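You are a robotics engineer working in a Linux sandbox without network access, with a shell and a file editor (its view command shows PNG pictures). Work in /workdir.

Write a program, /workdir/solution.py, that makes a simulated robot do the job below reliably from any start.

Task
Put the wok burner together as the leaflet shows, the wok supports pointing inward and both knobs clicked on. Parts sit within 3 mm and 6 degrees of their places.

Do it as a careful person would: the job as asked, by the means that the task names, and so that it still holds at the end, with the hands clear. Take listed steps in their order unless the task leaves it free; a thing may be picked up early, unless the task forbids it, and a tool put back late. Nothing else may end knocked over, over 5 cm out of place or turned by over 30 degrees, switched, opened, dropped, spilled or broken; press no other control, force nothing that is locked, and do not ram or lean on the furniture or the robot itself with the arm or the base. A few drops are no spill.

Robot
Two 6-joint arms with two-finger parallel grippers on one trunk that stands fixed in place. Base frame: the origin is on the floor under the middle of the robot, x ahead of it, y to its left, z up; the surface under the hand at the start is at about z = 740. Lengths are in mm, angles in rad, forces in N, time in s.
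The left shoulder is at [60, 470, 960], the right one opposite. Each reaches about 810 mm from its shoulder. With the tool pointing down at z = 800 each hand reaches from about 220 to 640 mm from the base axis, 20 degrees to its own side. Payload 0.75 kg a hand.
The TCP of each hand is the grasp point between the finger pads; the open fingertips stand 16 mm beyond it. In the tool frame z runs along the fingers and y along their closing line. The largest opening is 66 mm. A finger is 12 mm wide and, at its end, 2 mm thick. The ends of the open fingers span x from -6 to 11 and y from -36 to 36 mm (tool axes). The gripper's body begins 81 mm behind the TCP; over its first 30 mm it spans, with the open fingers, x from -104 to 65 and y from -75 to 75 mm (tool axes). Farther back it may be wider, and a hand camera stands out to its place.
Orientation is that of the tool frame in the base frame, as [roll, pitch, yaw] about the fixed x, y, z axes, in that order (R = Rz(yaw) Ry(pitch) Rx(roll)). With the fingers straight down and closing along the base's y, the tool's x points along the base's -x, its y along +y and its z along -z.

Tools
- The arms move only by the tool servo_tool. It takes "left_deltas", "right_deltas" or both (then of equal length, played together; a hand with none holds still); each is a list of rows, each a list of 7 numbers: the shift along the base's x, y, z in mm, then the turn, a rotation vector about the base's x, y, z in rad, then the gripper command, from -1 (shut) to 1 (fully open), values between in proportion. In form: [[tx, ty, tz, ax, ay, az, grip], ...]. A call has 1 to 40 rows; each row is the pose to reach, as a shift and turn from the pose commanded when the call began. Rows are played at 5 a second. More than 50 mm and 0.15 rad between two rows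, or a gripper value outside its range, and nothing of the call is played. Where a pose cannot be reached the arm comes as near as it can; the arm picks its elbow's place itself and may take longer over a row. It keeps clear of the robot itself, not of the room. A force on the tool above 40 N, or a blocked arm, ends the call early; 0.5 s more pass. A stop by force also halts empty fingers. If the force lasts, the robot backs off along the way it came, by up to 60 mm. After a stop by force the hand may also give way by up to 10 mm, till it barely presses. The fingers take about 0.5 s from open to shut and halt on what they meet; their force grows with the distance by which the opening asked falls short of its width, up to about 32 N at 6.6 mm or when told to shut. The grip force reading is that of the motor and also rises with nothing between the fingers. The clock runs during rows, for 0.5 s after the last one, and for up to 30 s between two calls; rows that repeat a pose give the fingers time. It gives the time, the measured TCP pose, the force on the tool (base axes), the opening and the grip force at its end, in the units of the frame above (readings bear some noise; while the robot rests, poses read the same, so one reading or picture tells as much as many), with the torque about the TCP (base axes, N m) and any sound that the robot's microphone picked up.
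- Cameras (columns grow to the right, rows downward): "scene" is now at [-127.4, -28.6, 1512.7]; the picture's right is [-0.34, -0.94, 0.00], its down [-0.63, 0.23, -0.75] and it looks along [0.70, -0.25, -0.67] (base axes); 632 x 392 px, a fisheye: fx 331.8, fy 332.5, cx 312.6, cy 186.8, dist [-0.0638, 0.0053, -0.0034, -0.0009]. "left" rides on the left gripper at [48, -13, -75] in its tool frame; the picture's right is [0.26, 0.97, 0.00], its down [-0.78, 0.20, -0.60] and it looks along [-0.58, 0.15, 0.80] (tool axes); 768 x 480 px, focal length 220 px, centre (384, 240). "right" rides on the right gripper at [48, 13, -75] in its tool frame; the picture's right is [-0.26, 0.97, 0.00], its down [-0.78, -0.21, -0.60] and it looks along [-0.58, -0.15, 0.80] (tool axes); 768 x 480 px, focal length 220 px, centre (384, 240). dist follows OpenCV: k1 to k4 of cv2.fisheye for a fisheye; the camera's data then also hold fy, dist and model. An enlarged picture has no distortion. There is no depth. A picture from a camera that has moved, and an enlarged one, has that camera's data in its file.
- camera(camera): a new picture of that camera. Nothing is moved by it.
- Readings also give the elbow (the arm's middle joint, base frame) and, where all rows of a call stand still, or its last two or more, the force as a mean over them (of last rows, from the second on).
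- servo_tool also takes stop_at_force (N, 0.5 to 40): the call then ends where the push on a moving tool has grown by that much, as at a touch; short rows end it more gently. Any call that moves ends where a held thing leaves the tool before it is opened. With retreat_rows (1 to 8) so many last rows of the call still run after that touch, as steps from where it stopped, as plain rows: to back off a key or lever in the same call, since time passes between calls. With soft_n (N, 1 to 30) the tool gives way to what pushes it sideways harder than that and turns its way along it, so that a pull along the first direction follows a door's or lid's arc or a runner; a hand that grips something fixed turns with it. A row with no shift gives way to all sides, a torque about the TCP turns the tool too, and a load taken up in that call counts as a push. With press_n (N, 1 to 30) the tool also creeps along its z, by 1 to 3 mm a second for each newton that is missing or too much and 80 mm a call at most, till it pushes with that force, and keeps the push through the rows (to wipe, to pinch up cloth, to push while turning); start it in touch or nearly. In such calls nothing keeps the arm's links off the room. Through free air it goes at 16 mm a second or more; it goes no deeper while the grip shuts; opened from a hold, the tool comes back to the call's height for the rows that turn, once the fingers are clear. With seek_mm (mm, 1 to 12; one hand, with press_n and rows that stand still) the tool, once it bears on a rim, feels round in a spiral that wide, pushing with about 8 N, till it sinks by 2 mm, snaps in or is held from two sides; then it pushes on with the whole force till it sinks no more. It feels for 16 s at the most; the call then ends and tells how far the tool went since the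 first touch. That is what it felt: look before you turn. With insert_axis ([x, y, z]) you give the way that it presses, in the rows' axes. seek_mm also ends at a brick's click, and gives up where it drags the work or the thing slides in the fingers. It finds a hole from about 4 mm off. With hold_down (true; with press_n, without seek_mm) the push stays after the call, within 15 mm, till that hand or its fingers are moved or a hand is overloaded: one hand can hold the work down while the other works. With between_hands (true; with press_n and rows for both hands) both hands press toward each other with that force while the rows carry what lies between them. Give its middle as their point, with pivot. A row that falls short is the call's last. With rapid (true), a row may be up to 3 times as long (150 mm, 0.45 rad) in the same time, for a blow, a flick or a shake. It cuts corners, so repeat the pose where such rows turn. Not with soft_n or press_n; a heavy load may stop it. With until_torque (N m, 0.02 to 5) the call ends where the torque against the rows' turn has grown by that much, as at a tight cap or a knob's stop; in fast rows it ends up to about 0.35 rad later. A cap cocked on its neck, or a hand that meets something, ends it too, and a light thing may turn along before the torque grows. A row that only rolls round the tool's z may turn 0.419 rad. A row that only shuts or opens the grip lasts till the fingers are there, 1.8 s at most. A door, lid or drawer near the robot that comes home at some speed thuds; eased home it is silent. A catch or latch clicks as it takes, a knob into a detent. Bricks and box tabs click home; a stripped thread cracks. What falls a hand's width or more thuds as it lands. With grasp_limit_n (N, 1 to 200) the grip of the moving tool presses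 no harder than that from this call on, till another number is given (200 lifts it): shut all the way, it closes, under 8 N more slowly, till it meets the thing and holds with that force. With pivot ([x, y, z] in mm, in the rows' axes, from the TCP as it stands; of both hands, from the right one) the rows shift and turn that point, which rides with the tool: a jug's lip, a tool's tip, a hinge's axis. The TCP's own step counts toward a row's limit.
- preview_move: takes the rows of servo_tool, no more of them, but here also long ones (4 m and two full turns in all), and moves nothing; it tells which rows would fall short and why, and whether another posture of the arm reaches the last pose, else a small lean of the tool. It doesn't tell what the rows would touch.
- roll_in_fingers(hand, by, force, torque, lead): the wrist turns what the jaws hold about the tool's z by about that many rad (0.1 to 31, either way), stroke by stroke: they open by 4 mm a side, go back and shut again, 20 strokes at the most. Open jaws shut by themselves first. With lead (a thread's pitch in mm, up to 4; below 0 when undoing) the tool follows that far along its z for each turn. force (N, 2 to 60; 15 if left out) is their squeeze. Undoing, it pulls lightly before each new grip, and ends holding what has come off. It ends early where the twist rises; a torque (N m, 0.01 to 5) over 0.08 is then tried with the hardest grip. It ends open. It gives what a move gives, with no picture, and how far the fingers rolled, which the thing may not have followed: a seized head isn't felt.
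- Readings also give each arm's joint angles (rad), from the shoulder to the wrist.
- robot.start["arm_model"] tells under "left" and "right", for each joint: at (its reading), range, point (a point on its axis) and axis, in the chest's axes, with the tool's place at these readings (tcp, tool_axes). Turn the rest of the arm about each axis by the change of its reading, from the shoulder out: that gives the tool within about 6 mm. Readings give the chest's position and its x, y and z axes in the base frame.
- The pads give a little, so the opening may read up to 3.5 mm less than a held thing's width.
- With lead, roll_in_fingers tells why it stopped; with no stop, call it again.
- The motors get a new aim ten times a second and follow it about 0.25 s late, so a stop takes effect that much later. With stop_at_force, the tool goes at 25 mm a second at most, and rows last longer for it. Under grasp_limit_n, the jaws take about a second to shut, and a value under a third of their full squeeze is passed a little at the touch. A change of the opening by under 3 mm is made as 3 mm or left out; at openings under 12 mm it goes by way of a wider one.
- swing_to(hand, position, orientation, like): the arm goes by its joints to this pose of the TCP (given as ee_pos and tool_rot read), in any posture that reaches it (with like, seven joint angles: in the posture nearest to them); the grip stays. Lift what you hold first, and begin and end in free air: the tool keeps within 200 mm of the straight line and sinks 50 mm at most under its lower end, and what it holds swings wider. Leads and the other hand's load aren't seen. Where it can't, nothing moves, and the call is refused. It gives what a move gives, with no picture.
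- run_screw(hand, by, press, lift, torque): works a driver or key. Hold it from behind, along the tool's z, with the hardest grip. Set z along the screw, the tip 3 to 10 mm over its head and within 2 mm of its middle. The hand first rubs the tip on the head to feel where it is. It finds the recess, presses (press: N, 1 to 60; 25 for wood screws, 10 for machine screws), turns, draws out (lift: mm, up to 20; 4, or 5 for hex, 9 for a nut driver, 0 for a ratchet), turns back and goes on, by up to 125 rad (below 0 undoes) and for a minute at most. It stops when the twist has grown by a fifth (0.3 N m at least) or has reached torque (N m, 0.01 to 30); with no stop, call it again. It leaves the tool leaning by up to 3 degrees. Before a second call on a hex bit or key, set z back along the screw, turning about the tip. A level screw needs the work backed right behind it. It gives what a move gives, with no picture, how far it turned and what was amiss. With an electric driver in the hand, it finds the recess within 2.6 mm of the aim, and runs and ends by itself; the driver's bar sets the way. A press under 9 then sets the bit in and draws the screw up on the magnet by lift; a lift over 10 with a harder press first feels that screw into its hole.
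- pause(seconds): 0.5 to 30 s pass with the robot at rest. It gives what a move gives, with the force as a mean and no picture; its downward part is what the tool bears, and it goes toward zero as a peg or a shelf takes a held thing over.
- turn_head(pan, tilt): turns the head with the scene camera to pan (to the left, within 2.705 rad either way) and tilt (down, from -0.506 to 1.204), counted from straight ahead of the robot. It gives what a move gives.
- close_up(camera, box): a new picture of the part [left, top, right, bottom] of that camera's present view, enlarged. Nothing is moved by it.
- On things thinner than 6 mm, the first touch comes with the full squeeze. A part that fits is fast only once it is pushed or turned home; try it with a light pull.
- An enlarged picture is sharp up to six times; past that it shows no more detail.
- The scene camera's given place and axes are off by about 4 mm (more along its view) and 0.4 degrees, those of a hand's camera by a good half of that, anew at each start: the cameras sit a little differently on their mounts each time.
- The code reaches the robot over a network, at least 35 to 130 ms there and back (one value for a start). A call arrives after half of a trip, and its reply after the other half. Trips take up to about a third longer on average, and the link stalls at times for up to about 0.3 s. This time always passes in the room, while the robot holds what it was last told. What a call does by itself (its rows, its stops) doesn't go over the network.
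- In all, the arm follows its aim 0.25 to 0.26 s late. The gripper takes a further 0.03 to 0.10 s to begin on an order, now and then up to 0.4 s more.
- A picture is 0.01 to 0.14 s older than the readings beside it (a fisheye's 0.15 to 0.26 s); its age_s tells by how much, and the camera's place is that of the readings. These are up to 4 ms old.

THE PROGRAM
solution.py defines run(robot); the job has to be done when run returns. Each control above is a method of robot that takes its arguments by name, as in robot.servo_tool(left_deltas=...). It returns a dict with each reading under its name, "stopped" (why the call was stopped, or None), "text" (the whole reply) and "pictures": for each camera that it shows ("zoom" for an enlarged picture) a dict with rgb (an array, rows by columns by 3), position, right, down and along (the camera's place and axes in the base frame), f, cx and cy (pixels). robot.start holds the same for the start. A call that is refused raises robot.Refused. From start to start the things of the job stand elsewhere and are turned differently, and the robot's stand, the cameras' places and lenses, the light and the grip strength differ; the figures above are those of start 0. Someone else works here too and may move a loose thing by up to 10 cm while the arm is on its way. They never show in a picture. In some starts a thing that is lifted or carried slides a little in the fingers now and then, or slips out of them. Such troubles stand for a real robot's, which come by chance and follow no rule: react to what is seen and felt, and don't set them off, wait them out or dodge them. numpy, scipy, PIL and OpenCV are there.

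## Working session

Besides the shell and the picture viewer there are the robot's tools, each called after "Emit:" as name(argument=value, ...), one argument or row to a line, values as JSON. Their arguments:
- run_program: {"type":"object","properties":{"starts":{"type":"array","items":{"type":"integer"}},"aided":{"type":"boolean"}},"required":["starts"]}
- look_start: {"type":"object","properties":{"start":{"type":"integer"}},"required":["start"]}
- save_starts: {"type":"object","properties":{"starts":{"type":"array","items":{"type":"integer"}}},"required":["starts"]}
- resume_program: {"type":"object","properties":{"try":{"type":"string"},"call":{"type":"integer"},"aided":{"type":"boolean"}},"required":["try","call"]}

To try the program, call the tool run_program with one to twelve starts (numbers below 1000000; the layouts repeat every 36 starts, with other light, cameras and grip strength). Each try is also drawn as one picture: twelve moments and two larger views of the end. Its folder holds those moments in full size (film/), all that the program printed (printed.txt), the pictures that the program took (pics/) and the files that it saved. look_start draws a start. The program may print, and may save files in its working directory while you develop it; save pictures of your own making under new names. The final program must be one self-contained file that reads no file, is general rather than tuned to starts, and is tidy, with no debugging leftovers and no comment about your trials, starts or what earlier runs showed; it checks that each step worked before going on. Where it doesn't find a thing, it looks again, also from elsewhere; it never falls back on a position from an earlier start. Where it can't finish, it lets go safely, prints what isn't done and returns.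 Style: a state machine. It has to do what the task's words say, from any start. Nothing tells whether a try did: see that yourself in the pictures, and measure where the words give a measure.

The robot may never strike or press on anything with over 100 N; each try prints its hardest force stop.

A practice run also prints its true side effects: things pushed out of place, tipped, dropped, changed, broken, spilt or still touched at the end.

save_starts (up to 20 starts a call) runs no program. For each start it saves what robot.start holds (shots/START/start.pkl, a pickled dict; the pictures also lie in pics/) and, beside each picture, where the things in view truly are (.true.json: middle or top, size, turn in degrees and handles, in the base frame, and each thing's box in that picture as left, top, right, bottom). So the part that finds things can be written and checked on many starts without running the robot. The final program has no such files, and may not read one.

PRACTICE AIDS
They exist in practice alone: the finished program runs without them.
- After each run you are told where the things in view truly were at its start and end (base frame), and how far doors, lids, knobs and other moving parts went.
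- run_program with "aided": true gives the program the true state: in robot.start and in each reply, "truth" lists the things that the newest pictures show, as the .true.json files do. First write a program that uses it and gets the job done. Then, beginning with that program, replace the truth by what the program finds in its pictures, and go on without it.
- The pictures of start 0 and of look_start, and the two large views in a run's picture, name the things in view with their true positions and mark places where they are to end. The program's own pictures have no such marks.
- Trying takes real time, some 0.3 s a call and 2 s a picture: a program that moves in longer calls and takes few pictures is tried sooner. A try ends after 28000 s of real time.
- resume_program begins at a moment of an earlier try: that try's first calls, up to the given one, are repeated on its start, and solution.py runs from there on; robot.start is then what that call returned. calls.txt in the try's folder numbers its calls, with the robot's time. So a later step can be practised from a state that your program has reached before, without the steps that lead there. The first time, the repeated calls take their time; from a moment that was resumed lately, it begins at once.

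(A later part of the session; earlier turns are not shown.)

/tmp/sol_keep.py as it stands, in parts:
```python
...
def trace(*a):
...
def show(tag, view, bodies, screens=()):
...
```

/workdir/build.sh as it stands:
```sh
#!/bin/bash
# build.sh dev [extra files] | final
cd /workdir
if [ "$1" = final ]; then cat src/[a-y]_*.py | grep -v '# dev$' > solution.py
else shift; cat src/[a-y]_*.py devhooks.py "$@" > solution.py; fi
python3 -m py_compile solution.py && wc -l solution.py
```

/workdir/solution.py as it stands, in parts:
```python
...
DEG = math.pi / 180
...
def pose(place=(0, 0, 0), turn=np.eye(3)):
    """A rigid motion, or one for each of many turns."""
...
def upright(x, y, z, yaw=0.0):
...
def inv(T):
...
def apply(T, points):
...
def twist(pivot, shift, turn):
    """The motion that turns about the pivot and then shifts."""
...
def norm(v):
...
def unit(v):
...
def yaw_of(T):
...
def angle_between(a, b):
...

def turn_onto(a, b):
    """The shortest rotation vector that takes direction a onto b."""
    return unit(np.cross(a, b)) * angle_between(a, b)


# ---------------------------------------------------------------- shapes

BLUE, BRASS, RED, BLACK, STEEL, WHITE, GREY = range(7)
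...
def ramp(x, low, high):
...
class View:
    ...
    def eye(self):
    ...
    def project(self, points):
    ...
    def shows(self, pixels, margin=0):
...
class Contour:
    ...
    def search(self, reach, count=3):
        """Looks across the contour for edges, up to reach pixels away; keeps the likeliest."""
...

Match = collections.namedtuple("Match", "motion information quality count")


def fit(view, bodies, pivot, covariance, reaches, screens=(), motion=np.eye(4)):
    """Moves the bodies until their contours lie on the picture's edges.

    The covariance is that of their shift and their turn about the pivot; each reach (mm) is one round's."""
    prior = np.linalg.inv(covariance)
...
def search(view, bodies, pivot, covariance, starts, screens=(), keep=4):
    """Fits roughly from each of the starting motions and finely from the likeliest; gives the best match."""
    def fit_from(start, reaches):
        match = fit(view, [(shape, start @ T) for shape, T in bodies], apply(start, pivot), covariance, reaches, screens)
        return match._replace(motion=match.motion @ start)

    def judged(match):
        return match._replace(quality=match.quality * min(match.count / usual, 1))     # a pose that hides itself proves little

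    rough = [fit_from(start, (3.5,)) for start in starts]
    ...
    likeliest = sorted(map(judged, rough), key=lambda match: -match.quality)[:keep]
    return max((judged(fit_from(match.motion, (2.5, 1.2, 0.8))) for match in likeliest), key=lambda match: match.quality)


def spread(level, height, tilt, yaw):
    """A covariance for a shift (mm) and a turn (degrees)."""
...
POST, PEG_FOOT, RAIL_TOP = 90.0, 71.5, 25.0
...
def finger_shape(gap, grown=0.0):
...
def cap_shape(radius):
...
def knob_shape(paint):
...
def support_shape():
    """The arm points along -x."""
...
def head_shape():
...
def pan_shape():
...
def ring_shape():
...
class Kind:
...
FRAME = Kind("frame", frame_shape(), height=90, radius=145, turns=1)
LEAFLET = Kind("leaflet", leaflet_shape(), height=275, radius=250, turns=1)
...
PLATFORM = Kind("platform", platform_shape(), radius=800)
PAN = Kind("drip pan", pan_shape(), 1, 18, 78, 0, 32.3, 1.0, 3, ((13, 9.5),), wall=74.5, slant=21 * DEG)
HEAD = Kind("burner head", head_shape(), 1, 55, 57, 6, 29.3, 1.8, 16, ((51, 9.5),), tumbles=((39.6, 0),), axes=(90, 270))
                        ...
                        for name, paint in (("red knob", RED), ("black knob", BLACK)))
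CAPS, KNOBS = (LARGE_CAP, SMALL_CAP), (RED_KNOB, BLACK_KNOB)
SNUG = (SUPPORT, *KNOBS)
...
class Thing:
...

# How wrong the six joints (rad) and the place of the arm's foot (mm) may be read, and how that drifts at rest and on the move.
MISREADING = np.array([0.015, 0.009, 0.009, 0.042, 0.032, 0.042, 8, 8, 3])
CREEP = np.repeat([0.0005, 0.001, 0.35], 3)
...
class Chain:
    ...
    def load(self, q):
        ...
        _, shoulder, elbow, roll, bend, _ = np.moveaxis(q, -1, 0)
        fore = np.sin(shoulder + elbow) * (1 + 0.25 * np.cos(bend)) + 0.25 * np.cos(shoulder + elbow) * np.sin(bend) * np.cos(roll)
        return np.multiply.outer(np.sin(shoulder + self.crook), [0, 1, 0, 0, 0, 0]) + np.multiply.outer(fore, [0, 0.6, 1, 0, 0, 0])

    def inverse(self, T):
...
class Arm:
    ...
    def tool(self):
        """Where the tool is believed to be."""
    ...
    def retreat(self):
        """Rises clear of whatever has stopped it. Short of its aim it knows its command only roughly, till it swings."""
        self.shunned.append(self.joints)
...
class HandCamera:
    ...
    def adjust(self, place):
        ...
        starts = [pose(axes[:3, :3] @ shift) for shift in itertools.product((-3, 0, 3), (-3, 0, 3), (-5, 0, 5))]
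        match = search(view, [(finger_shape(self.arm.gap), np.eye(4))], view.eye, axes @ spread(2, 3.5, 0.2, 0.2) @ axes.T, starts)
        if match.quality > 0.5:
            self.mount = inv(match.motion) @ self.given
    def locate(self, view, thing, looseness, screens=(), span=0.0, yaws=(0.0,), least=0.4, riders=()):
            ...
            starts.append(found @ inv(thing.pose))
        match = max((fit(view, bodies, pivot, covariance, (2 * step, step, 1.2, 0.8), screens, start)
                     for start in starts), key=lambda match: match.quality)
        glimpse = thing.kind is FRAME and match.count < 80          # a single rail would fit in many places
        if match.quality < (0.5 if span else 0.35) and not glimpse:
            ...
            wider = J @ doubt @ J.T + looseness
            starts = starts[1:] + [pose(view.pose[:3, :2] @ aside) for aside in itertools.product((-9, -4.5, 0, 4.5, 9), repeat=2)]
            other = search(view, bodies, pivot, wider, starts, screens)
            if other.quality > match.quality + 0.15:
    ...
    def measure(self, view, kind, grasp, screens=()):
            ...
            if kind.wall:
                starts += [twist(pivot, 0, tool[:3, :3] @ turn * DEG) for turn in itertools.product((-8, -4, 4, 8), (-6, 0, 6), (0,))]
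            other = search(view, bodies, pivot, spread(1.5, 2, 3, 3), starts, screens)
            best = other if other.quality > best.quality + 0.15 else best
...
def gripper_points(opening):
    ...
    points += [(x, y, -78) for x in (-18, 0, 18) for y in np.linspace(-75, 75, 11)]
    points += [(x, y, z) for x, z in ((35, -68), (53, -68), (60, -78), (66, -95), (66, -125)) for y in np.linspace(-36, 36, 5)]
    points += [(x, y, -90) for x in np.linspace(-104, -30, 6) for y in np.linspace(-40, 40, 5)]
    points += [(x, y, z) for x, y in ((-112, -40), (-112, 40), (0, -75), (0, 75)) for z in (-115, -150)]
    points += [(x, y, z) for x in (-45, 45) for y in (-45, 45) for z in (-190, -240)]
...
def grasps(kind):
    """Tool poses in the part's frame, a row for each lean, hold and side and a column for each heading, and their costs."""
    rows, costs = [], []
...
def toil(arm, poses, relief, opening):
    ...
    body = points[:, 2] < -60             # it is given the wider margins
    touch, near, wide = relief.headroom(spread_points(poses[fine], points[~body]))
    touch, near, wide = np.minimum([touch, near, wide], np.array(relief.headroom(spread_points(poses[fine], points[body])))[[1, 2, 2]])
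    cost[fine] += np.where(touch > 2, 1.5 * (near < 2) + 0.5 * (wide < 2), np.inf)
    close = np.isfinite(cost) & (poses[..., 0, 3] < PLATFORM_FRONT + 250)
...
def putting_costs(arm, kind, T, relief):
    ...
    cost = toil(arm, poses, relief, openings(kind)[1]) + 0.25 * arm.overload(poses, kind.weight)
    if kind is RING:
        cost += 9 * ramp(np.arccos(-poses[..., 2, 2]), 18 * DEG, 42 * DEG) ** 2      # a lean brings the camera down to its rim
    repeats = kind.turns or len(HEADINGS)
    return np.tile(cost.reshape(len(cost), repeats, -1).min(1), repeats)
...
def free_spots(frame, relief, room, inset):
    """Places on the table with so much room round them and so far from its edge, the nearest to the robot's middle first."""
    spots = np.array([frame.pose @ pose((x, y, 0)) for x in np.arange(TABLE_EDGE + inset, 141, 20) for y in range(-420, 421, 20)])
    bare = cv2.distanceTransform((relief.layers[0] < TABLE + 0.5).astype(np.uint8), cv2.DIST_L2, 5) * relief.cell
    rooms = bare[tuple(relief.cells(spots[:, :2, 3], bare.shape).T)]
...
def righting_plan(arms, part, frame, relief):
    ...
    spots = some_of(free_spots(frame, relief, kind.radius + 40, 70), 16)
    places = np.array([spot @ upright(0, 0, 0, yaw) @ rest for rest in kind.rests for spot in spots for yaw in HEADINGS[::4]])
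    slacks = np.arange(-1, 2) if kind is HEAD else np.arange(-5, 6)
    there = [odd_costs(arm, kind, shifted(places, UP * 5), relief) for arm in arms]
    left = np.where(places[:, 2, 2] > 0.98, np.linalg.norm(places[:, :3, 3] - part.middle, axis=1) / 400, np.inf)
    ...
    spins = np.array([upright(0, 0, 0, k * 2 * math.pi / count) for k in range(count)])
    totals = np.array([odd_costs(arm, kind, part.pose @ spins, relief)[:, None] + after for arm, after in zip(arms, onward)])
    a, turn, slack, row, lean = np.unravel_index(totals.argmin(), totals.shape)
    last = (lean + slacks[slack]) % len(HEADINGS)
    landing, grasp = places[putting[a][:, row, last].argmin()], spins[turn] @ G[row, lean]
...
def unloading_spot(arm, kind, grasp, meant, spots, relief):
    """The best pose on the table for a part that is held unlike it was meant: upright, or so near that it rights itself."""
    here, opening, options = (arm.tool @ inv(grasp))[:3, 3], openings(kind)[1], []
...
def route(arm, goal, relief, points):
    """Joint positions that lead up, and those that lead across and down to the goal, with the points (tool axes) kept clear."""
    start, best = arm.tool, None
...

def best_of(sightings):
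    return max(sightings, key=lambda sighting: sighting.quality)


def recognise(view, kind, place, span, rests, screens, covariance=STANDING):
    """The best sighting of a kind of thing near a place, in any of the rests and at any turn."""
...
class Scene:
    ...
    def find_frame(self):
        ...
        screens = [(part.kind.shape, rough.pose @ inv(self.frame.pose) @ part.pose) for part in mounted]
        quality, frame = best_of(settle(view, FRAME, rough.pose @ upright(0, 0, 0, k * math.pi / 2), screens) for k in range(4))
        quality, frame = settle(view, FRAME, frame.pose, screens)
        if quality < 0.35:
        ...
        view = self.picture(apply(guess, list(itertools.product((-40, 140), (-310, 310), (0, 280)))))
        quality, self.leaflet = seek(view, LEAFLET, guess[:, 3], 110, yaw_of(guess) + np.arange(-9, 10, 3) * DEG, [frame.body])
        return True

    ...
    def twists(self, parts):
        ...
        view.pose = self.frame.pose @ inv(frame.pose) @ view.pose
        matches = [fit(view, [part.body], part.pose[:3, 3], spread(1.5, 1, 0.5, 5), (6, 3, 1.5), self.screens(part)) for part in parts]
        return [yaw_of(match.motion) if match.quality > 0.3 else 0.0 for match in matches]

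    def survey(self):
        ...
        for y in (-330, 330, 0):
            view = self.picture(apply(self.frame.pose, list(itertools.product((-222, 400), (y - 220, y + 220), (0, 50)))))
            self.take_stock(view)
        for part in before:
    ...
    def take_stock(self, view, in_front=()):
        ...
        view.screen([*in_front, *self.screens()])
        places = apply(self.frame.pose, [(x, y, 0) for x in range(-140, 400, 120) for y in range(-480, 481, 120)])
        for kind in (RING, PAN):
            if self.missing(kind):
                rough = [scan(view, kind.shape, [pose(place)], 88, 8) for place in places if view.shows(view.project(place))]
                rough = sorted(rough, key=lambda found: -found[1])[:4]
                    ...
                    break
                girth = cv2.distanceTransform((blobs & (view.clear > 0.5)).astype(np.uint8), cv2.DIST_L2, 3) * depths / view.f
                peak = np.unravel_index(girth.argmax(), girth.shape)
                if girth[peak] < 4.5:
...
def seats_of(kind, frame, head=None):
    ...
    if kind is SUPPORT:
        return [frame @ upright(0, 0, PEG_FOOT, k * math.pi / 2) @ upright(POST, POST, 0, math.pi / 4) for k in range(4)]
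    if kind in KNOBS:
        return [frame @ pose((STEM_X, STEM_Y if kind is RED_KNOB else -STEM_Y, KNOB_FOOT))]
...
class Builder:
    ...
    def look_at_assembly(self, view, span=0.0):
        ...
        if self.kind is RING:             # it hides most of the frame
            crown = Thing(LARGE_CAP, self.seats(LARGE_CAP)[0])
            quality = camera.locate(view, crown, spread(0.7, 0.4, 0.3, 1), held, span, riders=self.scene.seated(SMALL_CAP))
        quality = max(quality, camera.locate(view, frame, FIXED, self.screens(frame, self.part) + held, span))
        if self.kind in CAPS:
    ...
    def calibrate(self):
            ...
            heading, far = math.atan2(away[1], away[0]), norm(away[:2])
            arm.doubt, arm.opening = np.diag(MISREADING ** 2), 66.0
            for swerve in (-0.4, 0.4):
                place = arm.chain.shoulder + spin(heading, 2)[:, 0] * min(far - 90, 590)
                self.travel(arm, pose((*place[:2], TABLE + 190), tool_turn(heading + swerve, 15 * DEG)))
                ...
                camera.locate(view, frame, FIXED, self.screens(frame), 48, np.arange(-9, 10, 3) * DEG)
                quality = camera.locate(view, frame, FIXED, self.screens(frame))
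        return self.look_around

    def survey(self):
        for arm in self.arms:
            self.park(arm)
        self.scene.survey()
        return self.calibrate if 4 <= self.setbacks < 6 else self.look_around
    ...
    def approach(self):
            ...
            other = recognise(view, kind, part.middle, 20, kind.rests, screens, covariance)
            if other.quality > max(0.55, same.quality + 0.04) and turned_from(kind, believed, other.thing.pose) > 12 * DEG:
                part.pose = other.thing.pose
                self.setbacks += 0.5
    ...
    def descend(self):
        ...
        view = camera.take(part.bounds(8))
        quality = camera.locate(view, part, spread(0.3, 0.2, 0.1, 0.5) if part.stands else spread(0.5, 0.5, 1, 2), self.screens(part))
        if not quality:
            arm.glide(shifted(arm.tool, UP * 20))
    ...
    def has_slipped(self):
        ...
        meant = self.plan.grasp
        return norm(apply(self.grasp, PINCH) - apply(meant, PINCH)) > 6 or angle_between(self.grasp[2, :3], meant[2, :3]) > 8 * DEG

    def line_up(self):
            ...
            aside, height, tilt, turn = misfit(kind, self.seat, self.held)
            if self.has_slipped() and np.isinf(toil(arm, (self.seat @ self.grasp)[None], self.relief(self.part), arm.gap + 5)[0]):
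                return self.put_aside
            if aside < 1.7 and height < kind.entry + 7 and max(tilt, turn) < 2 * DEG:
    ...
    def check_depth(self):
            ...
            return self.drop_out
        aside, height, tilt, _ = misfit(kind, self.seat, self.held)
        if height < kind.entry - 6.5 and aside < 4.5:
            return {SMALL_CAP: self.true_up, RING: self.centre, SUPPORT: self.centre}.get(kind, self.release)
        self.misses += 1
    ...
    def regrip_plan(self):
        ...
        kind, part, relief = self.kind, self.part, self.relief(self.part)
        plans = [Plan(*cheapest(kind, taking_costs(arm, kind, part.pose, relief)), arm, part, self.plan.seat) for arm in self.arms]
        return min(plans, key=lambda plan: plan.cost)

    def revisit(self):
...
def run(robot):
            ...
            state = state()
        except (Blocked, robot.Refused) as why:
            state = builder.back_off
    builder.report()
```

```bash
cd /workdir && cp -r src src_034 && cat > ed.py <<'E'
from sub import *
A,C,D,E,F,G,H,I=['src/'+n+'.py' for n in 'a_geom c_vision d_parts e_arm f_eyes g_plan h_scene i_task'.split()]
sub(A,'''

def turn_onto(a, b):
    """The shortest rotation vector that takes direction a onto b."""
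    return unit(np.cross(a, b)) * angle_between(a, b)
''','')
sub(C,'''        match = fit(view, [(shape, start @ T) for shape, T in bodies], apply(start, pivot), covariance, reaches, screens)
''','''        moved = [(shape, start @ T) for shape, T in bodies]
        match = fit(view, moved, apply(start, pivot), covariance, reaches, screens)
''')
sub(C,'''        return match._replace(quality=match.quality * min(match.count / usual, 1))     # a pose that hides itself proves little
''','''        """A pose that hides itself proves little."""
        return match._replace(quality=match.quality * min(match.count / usual, 1))
''')
sub(C,'''    return max((judged(fit_from(match.motion, (2.5, 1.2, 0.8))) for match in likeliest), key=lambda match: match.quality)
''','''    return best_of(judged(fit_from(match.motion, (2.5, 1.2, 0.8))) for match in likeliest)
''')
sub(C,'''Match = collections.namedtuple("Match", "motion information quality count")

''','''Match = collections.namedtuple("Match", "motion information quality count")


def best_of(fits):
    return max(fits, key=lambda found: found.quality)

''')
sub(H,'''def best_of(sightings):
    return max(sightings, key=lambda sighting: sighting.quality)


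''','')
sub(F,'''        match = max((fit(view, bodies, pivot, covariance, (2 * step, step, 1.2, 0.8), screens, start)
                     for start in starts), key=lambda match: match.quality)
''','''        reaches = 2 * step, step, 1.2, 0.8
        match = best_of(fit(view, bodies, pivot, covariance, reaches, screens, start) for start in starts)
''')
between(D,'PAN = Kind("drip pan"','CAPS, KNOBS =','''PAN = Kind("drip pan", pan_shape(), height=18, radius=78, entry=32.3, weight=1.0,
           width=3, holds=((13, 9.5),), wall=74.5, slant=21 * DEG)
HEAD = Kind("burner head", head_shape(), height=55, radius=57, turns=6, entry=29.3, weight=1.8,
            width=16, holds=((51, 9.5),), tumbles=((39.6, 0),), axes=(90, 270))
LARGE_CAP = Kind("large cap", cap_shape(15), height=25, radius=17, entry=16, weight=0.5,
                 width=34, holds=((20, 4), (21, 11)), tumbles=((0, 83), (0, 180)))
SMALL_CAP = Kind("small cap", cap_shape(11), count=6, height=25, radius=13, entry=16, weight=0.3,
                 width=26, holds=((20, 4), (21, 11)), tumbles=((0, 83), (0, 180)))
RING = Kind("wind ring", ring_shape(), height=60, radius=87, entry=10, weight=1.5,
            width=2.5, holds=((49, 4),), wall=85.7)
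SUPPORT = Kind("wok support", support_shape(), count=4, height=34, radius=65, turns=1, entry=18, weight=0.7,
               width=30, holds=((24, 4), (28, 11)),
               tumbles=((0, -23), (90, -10), (-90, -10), (180, 0)), axes=(0, 180, 80, 100, 260, 280))
RED_KNOB, BLACK_KNOB = (Kind(name, knob_shape(paint), height=22, radius=16, entry=14, weight=0.1,
                             width=31, holds=((12, 7.5), (16, 11)), tumbles=((0, 90),))
                        for name, paint in (("red knob", RED), ("black knob", BLACK)))
''')
sub(E,'''# How wrong the six joints (rad) and the place of the arm's foot (mm) may be read, and how that drifts at rest and on the move.
''','''# How wrong the six joints (rad) and the arm's foot (mm) may be read, and how that drifts at rest and on the move.
''')
sub(E,'''        fore = np.sin(shoulder + elbow) * (1 + 0.25 * np.cos(bend)) + 0.25 * np.cos(shoulder + elbow) * np.sin(bend) * np.cos(roll)
        return np.multiply.outer(np.sin(shoulder + self.crook), [0, 1, 0, 0, 0, 0]) + np.multiply.outer(fore, [0, 0.6, 1, 0, 0, 0])
''','''        upper, slope = np.sin(shoulder + self.crook), shoulder + elbow
        fore = np.sin(slope) * (1 + 0.25 * np.cos(bend)) + 0.25 * np.cos(slope) * np.sin(bend) * np.cos(roll)
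        return np.multiply.outer(upper, [0, 1, 0, 0, 0, 0]) + np.multiply.outer(fore, [0, 0.6, 1, 0, 0, 0])
''')
sub(E,'''"""Rises clear of whatever has stopped it. Short of its aim it knows its command only roughly, till it swings."""''','''"""Rises clear of whatever has stopped it, and swings, after which it knows its command again."""''')
sub(F,'''        match = search(view, [(finger_shape(self.arm.gap), np.eye(4))], view.eye, axes @ spread(2, 3.5, 0.2, 0.2) @ axes.T, starts)
''','''        covariance = axes @ spread(2, 3.5, 0.2, 0.2) @ axes.T
        match = search(view, [(finger_shape(self.arm.gap), np.eye(4))], view.eye, covariance, starts)
''')
sub(F,'''            starts = starts[1:] + [pose(view.pose[:3, :2] @ aside) for aside in itertools.product((-9, -4.5, 0, 4.5, 9), repeat=2)]
''','''            asides = itertools.product((-9, -4.5, 0, 4.5, 9), repeat=2)
            starts = starts[1:] + [pose(view.pose[:3, :2] @ aside) for aside in asides]
''')
sub(F,'''                starts += [twist(pivot, 0, tool[:3, :3] @ turn * DEG) for turn in itertools.product((-8, -4, 4, 8), (-6, 0, 6), (0,))]
''','''                sags = itertools.product((-8, -4, 4, 8), (-6, 0, 6), (0,))
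                starts += [twist(pivot, 0, tool[:3, :3] @ sag * DEG) for sag in sags]
''')
sub(G,'''    points += [(x, y, z) for x, z in ((35, -68), (53, -68), (60, -78), (66, -95), (66, -125)) for y in np.linspace(-36, 36, 5)]
''','''    points += [(x, y, z) for x, z in ((35, -68), (53, -68), (60, -78), (66, -95), (66, -125))
               for y in np.linspace(-36, 36, 5)]
''')
sub(G,'''"""Tool poses in the part's frame, a row for each lean, hold and side and a column for each heading, and their costs."""''','''"""Tool poses in the part's frame and their costs: a row for each lean, hold and side, a column for each heading."""''')
sub(G,'''    touch, near, wide = relief.headroom(spread_points(poses[fine], points[~body]))
    touch, near, wide = np.minimum([touch, near, wide], np.array(relief.headroom(spread_points(poses[fine], points[body])))[[1, 2, 2]])
''','''    rooms = [np.array(relief.headroom(spread_points(poses[fine], points[some]))) for some in (~body, body)]
    touch, near, wide = np.minimum(rooms[0], rooms[1][[1, 2, 2]])
''')
sub(G,'''    if kind is RING:
        cost += 9 * ramp(np.arccos(-poses[..., 2, 2]), 18 * DEG, 42 * DEG) ** 2      # a lean brings the camera down to its rim
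''','''    if kind is RING:                      # a lean brings the camera down to its rim
        cost += 9 * ramp(np.arccos(-poses[..., 2, 2]), 18 * DEG, 42 * DEG) ** 2
''')
sub(G,'''"""Places on the table with so much room round them and so far from its edge, the nearest to the robot's middle first."""
    spots = np.array([frame.pose @ pose((x, y, 0)) for x in np.arange(TABLE_EDGE + inset, 141, 20) for y in range(-420, 421, 20)])
''','''"""Places on the table with so much room round them and so far from its edge, the nearest to the robot first."""
    spots = np.array([frame.pose @ pose((x, y, 0))
                      for x in np.arange(TABLE_EDGE + inset, 141, 20) for y in range(-420, 421, 20)])
''')
sub(G,'''    places = np.array([spot @ upright(0, 0, 0, yaw) @ rest for rest in kind.rests for spot in spots for yaw in HEADINGS[::4]])
''','''    places = np.array([spot @ upright(0, 0, 0, yaw) @ rest
                       for rest in kind.rests for spot in spots for yaw in HEADINGS[::4]])
''')
sub(G,'''    totals = np.array([odd_costs(arm, kind, part.pose @ spins, relief)[:, None] + after for arm, after in zip(arms, onward)])
''','''    totals = np.array([odd_costs(arm, kind, part.pose @ spins, relief)[:, None] + after
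                       for arm, after in zip(arms, onward)])
''')
sub(G,'''"""The best pose on the table for a part that is held unlike it was meant: upright, or so near that it rights itself."""''','''"""The best pose on the table for a part that is held askew: upright, or so nearly that it rights itself."""''')
sub(G,'''"""Joint positions that lead up, and those that lead across and down to the goal, with the points (tool axes) kept clear."""''','''"""Joint positions that lead up, and others across and down to the goal, with the points (tool axes) kept clear."""''')
sub(H,'''        quality, frame = best_of(settle(view, FRAME, rough.pose @ upright(0, 0, 0, k * math.pi / 2), screens) for k in range(4))
''','''        quarters = [rough.pose @ upright(0, 0, 0, k * math.pi / 2) for k in range(4)]
        frame = best_of(settle(view, FRAME, T, screens) for T in quarters).thing
''')
sub(H,'''        quality, self.leaflet = seek(view, LEAFLET, guess[:, 3], 110, yaw_of(guess) + np.arange(-9, 10, 3) * DEG, [frame.body])
        trace("leaflet", quality, ''','''        yaws = yaw_of(guess) + np.arange(-9, 10, 3) * DEG
        self.leaflet = seek(view, LEAFLET, guess[:, 3], 110, yaws, [frame.body]).thing
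        trace("leaflet", 0.5, ''')
sub(H,'''        matches = [fit(view, [part.body], part.pose[:3, 3], spread(1.5, 1, 0.5, 5), (6, 3, 1.5), self.screens(part)) for part in parts]
''','''        matches = [fit(view, [part.body], part.pose[:3, 3], spread(1.5, 1, 0.5, 5), (6, 3, 1.5), self.screens(part))
                   for part in parts]
''')
sub(H,'''            view = self.picture(apply(self.frame.pose, list(itertools.product((-222, 400), (y - 220, y + 220), (0, 50)))))
''','''            corners = list(itertools.product((-222, 400), (y - 220, y + 220), (0, 50)))
            view = self.picture(apply(self.frame.pose, corners))
''')
sub(H,'''        places = apply(self.frame.pose, [(x, y, 0) for x in range(-140, 400, 120) for y in range(-480, 481, 120)])
''','''        places = apply(self.frame.pose, [(x, y, 0) for x in range(-140, 400, 120) for y in range(-480, 481, 120)])
        places = places[view.shows(view.project(places))]
''')
sub(H,'''for place in places if view.shows(view.project(place))]''','''for place in places]''')
sub(H,'''                girth = cv2.distanceTransform((blobs & (view.clear > 0.5)).astype(np.uint8), cv2.DIST_L2, 3) * depths / view.f
''','''                unexplained = (blobs & (view.clear > 0.5)).astype(np.uint8)
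                girth = cv2.distanceTransform(unexplained, cv2.DIST_L2, 3) * depths / view.f
''')
sub(I,'''        return [frame @ upright(0, 0, PEG_FOOT, k * math.pi / 2) @ upright(POST, POST, 0, math.pi / 4) for k in range(4)]
''','''        corner = upright(POST, POST, PEG_FOOT, math.pi / 4)
        return [frame @ upright(0, 0, 0, k * math.pi / 2) @ corner for k in range(4)]
''')
sub(I,'''            crown = Thing(LARGE_CAP, self.seats(LARGE_CAP)[0])
            quality = camera.locate(view, crown, spread(0.7, 0.4, 0.3, 1), held, span, riders=self.scene.seated(SMALL_CAP))
''','''            crown, caps = Thing(LARGE_CAP, self.seats(LARGE_CAP)[0]), self.scene.seated(SMALL_CAP)
            quality = camera.locate(view, crown, spread(0.7, 0.4, 0.3, 1), held, span, riders=caps)
''')
sub(I,'''            if other.quality > max(0.55, same.quality + 0.04) and turned_from(kind, believed, other.thing.pose) > 12 * DEG:
''','''            differs = turned_from(kind, believed, other.thing.pose) > 12 * DEG
            if differs and other.quality > max(0.55, same.quality + 0.04):
''')
sub(I,'''        quality = camera.locate(view, part, spread(0.3, 0.2, 0.1, 0.5) if part.stands else spread(0.5, 0.5, 1, 2), self.screens(part))
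''','''        looseness = spread(0.3, 0.2, 0.1, 0.5) if part.stands else spread(0.5, 0.5, 1, 2)
        quality = camera.locate(view, part, looseness, self.screens(part))
''')
sub(I,'''        return norm(apply(self.grasp, PINCH) - apply(meant, PINCH)) > 6 or angle_between(self.grasp[2, :3], meant[2, :3]) > 8 * DEG
''','''        slid = norm(apply(self.grasp, PINCH) - apply(meant, PINCH))
        return slid > 6 or angle_between(self.grasp[2, :3], meant[2, :3]) > 8 * DEG
''')
sub(I,'''            if self.has_slipped() and np.isinf(toil(arm, (self.seat @ self.grasp)[None], self.relief(self.part), arm.gap + 5)[0]):
''','''            tool = self.seat @ self.grasp
            if self.has_slipped() and np.isinf(toil(arm, tool[None], self.relief(self.part), arm.gap + 5)[0]):
''')
sub(I,'''        plans = [Plan(*cheapest(kind, taking_costs(arm, kind, part.pose, relief)), arm, part, self.plan.seat) for arm in self.arms]
''','''        plans = [Plan(*cheapest(kind, taking_costs(arm, kind, part.pose, relief)), arm, part, self.plan.seat)
                 for arm in self.arms]
''')
sub(I,'''        aside, height, tilt, _ = misfit(kind, self.seat, self.held)
        trace("lowered", (inv(self.seat) @ self.held)[:3, 3], "tilt", tilt / DEG)  # dev
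''','''        aside, height, _, _ = misfit(kind, self.seat, self.held)
        trace("lowered", (inv(self.seat) @ self.held)[:3, 3], "tilt", misfit(kind, self.seat, self.held)[2] / DEG)  # dev
''')
sub(I,'''            arm.doubt, arm.opening = np.diag(MISREADING ** 2), 66.0
            for swerve in (-0.4, 0.4):
''','''            arm.doubt, arm.opening, sightings = np.diag(MISREADING ** 2), 66.0, 0
            for swerve in (-0.4, 0.4, 0.0):
''')
sub(I,'''                quality = camera.locate(view, frame, FIXED, self.screens(frame))
                trace("calibrate", arm.side, quality, arm.errors * 1e3, arm.offset, (camera.mount - camera.given)[:3, 3])  # dev
                show("calibrate", view, [frame.body], [camera.fingers])  # dev
''','''                quality = camera.locate(view, frame, FIXED, self.screens(frame))
                trace("calibrate", arm.side, quality, arm.errors * 1e3, arm.offset, (camera.mount - camera.given)[:3, 3])  # dev
                show("calibrate", view, [frame.body], [camera.fingers])  # dev
                sightings += quality > 0
                if sightings == 2:
                    break
''')
sub(I,'''        except (Blocked, robot.Refused) as why:
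            trace("BLOCKED", state.__name__, str(why))  # dev
''','''        except (Blocked, robot.Refused):
            trace("BLOCKED", state.__name__, str(__import__("sys").exc_info()[1]))  # dev
''')
E
python3 ed.py && ./build.sh final && python3 chk.py && awk 'length>120 {print FNR": "length": "$0}' solution.py; grep -n turn_onto *.py src/*; head -5 solution.py; python3 mont.py v/leaflets.png 4 480 runs/034_*/v/001_leaflet.jpg
```

```text
2174 solution.py
stored never read []
undefined set()
long []
ed.py:5:def turn_onto(a, b):
import collections
import contextlib
import dataclasses
import functools
import itertools
```

View /workdir/v/leaflets.png

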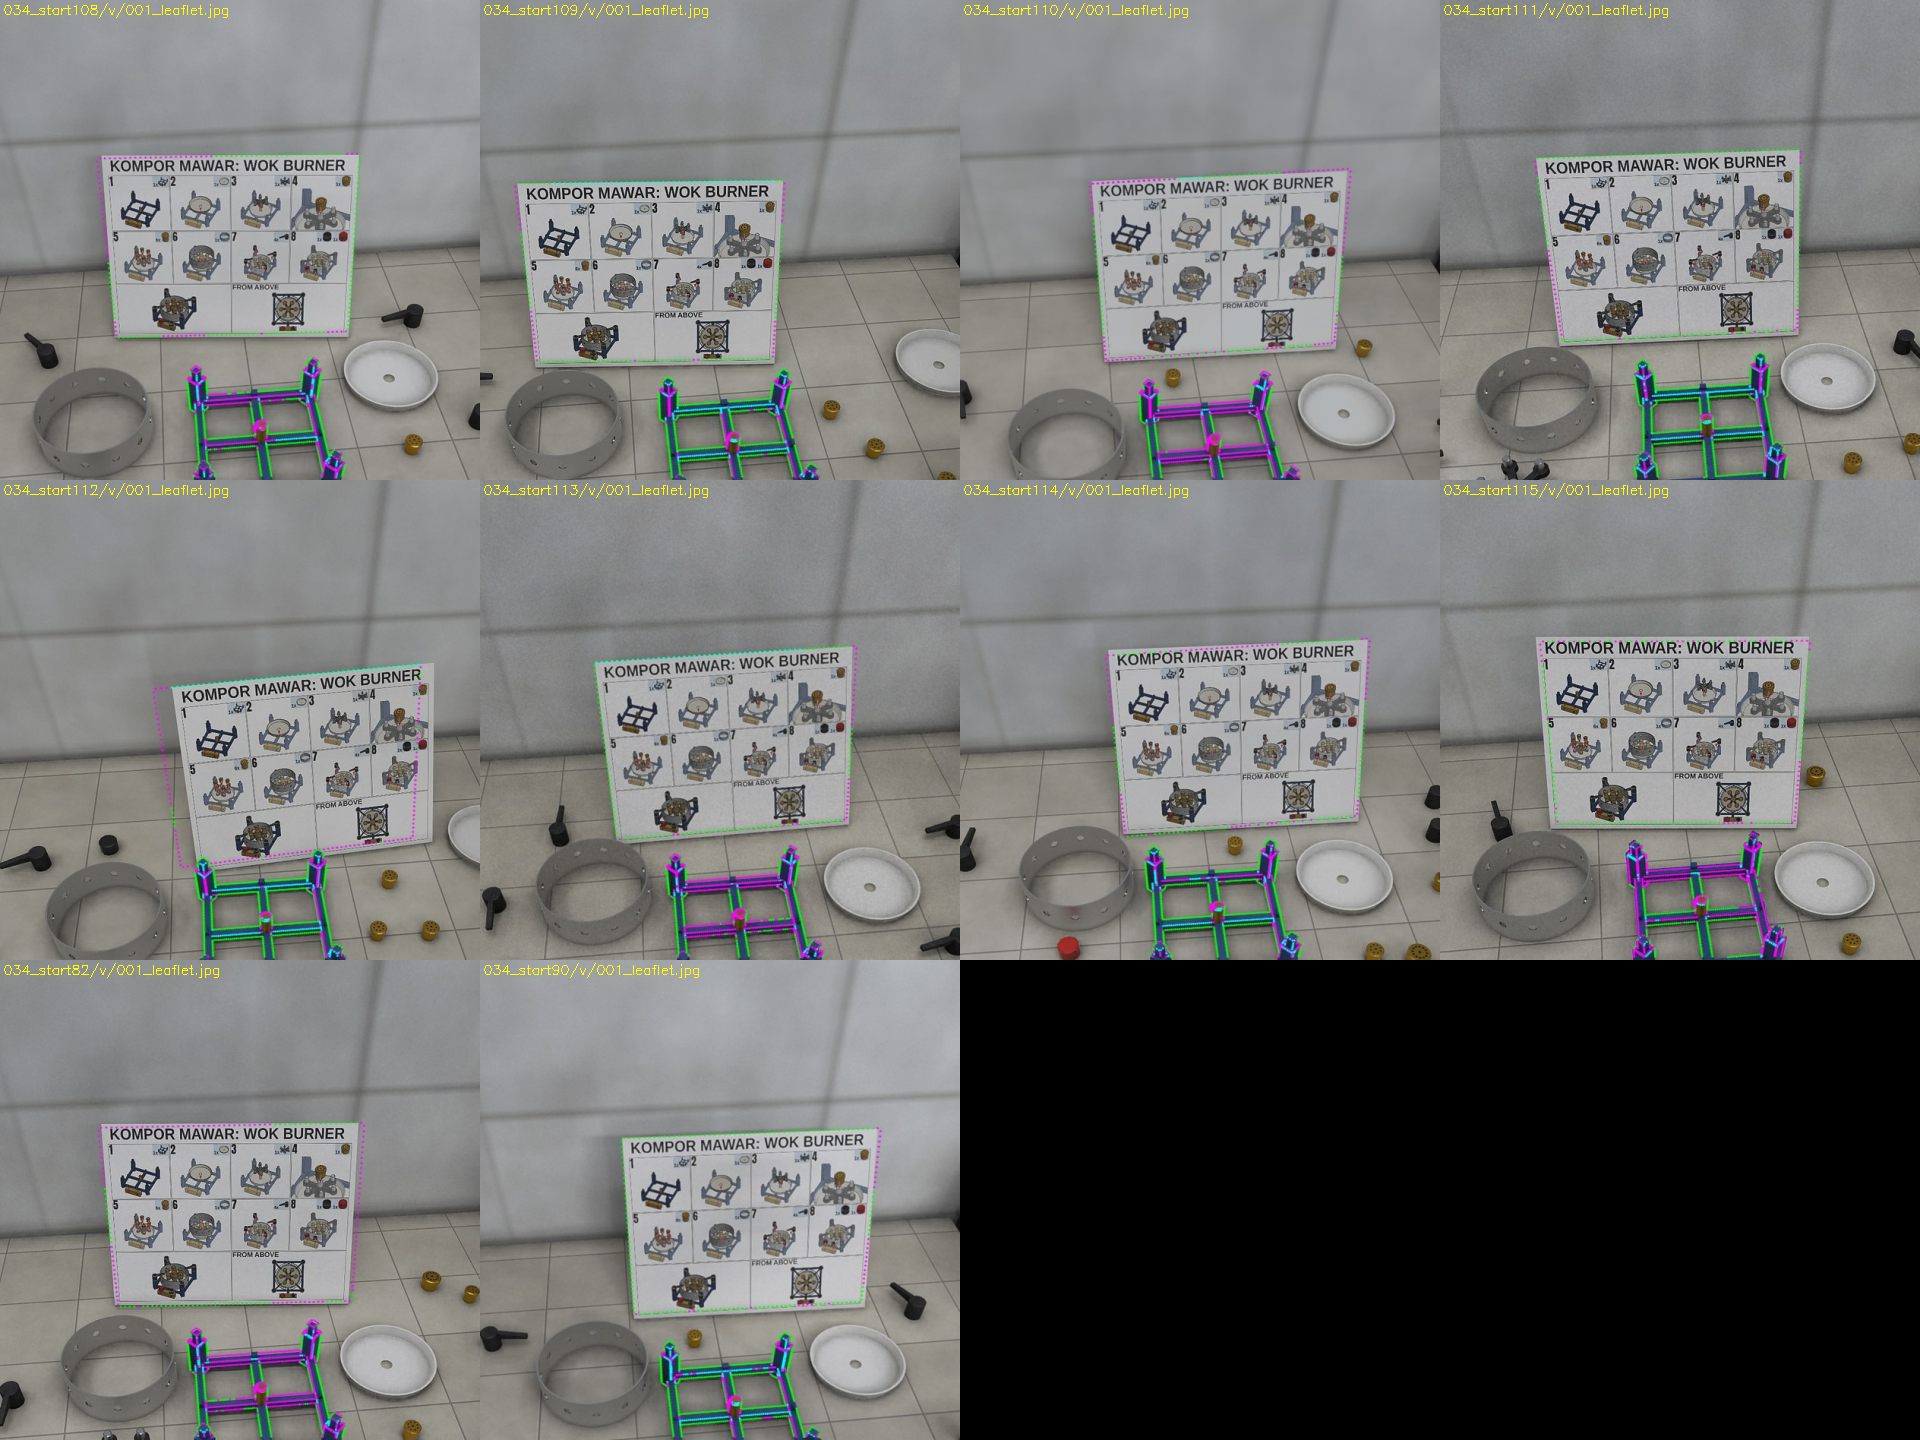

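```bash
cd /workdir && cat > ed.py <<'E'
from sub import *
sub('src/a_geom.py','import collections\n','''"""Puts the wok burner together: drip pan, burner head, caps, wind ring, wok supports and knobs.

Every part has a small geometric model, whose contours are fitted to the pictures. The scene camera finds the frame
and the loose parts. The hands' cameras then guide each grip and each placing, and show how the arms' readings err.
The job itself is the state machine Builder, at the end of the file. Lengths are in mm and angles in rad."""

import collections
''')
E
python3 ed.py && ./build.sh dev
```

```text
2273 solution.py
```

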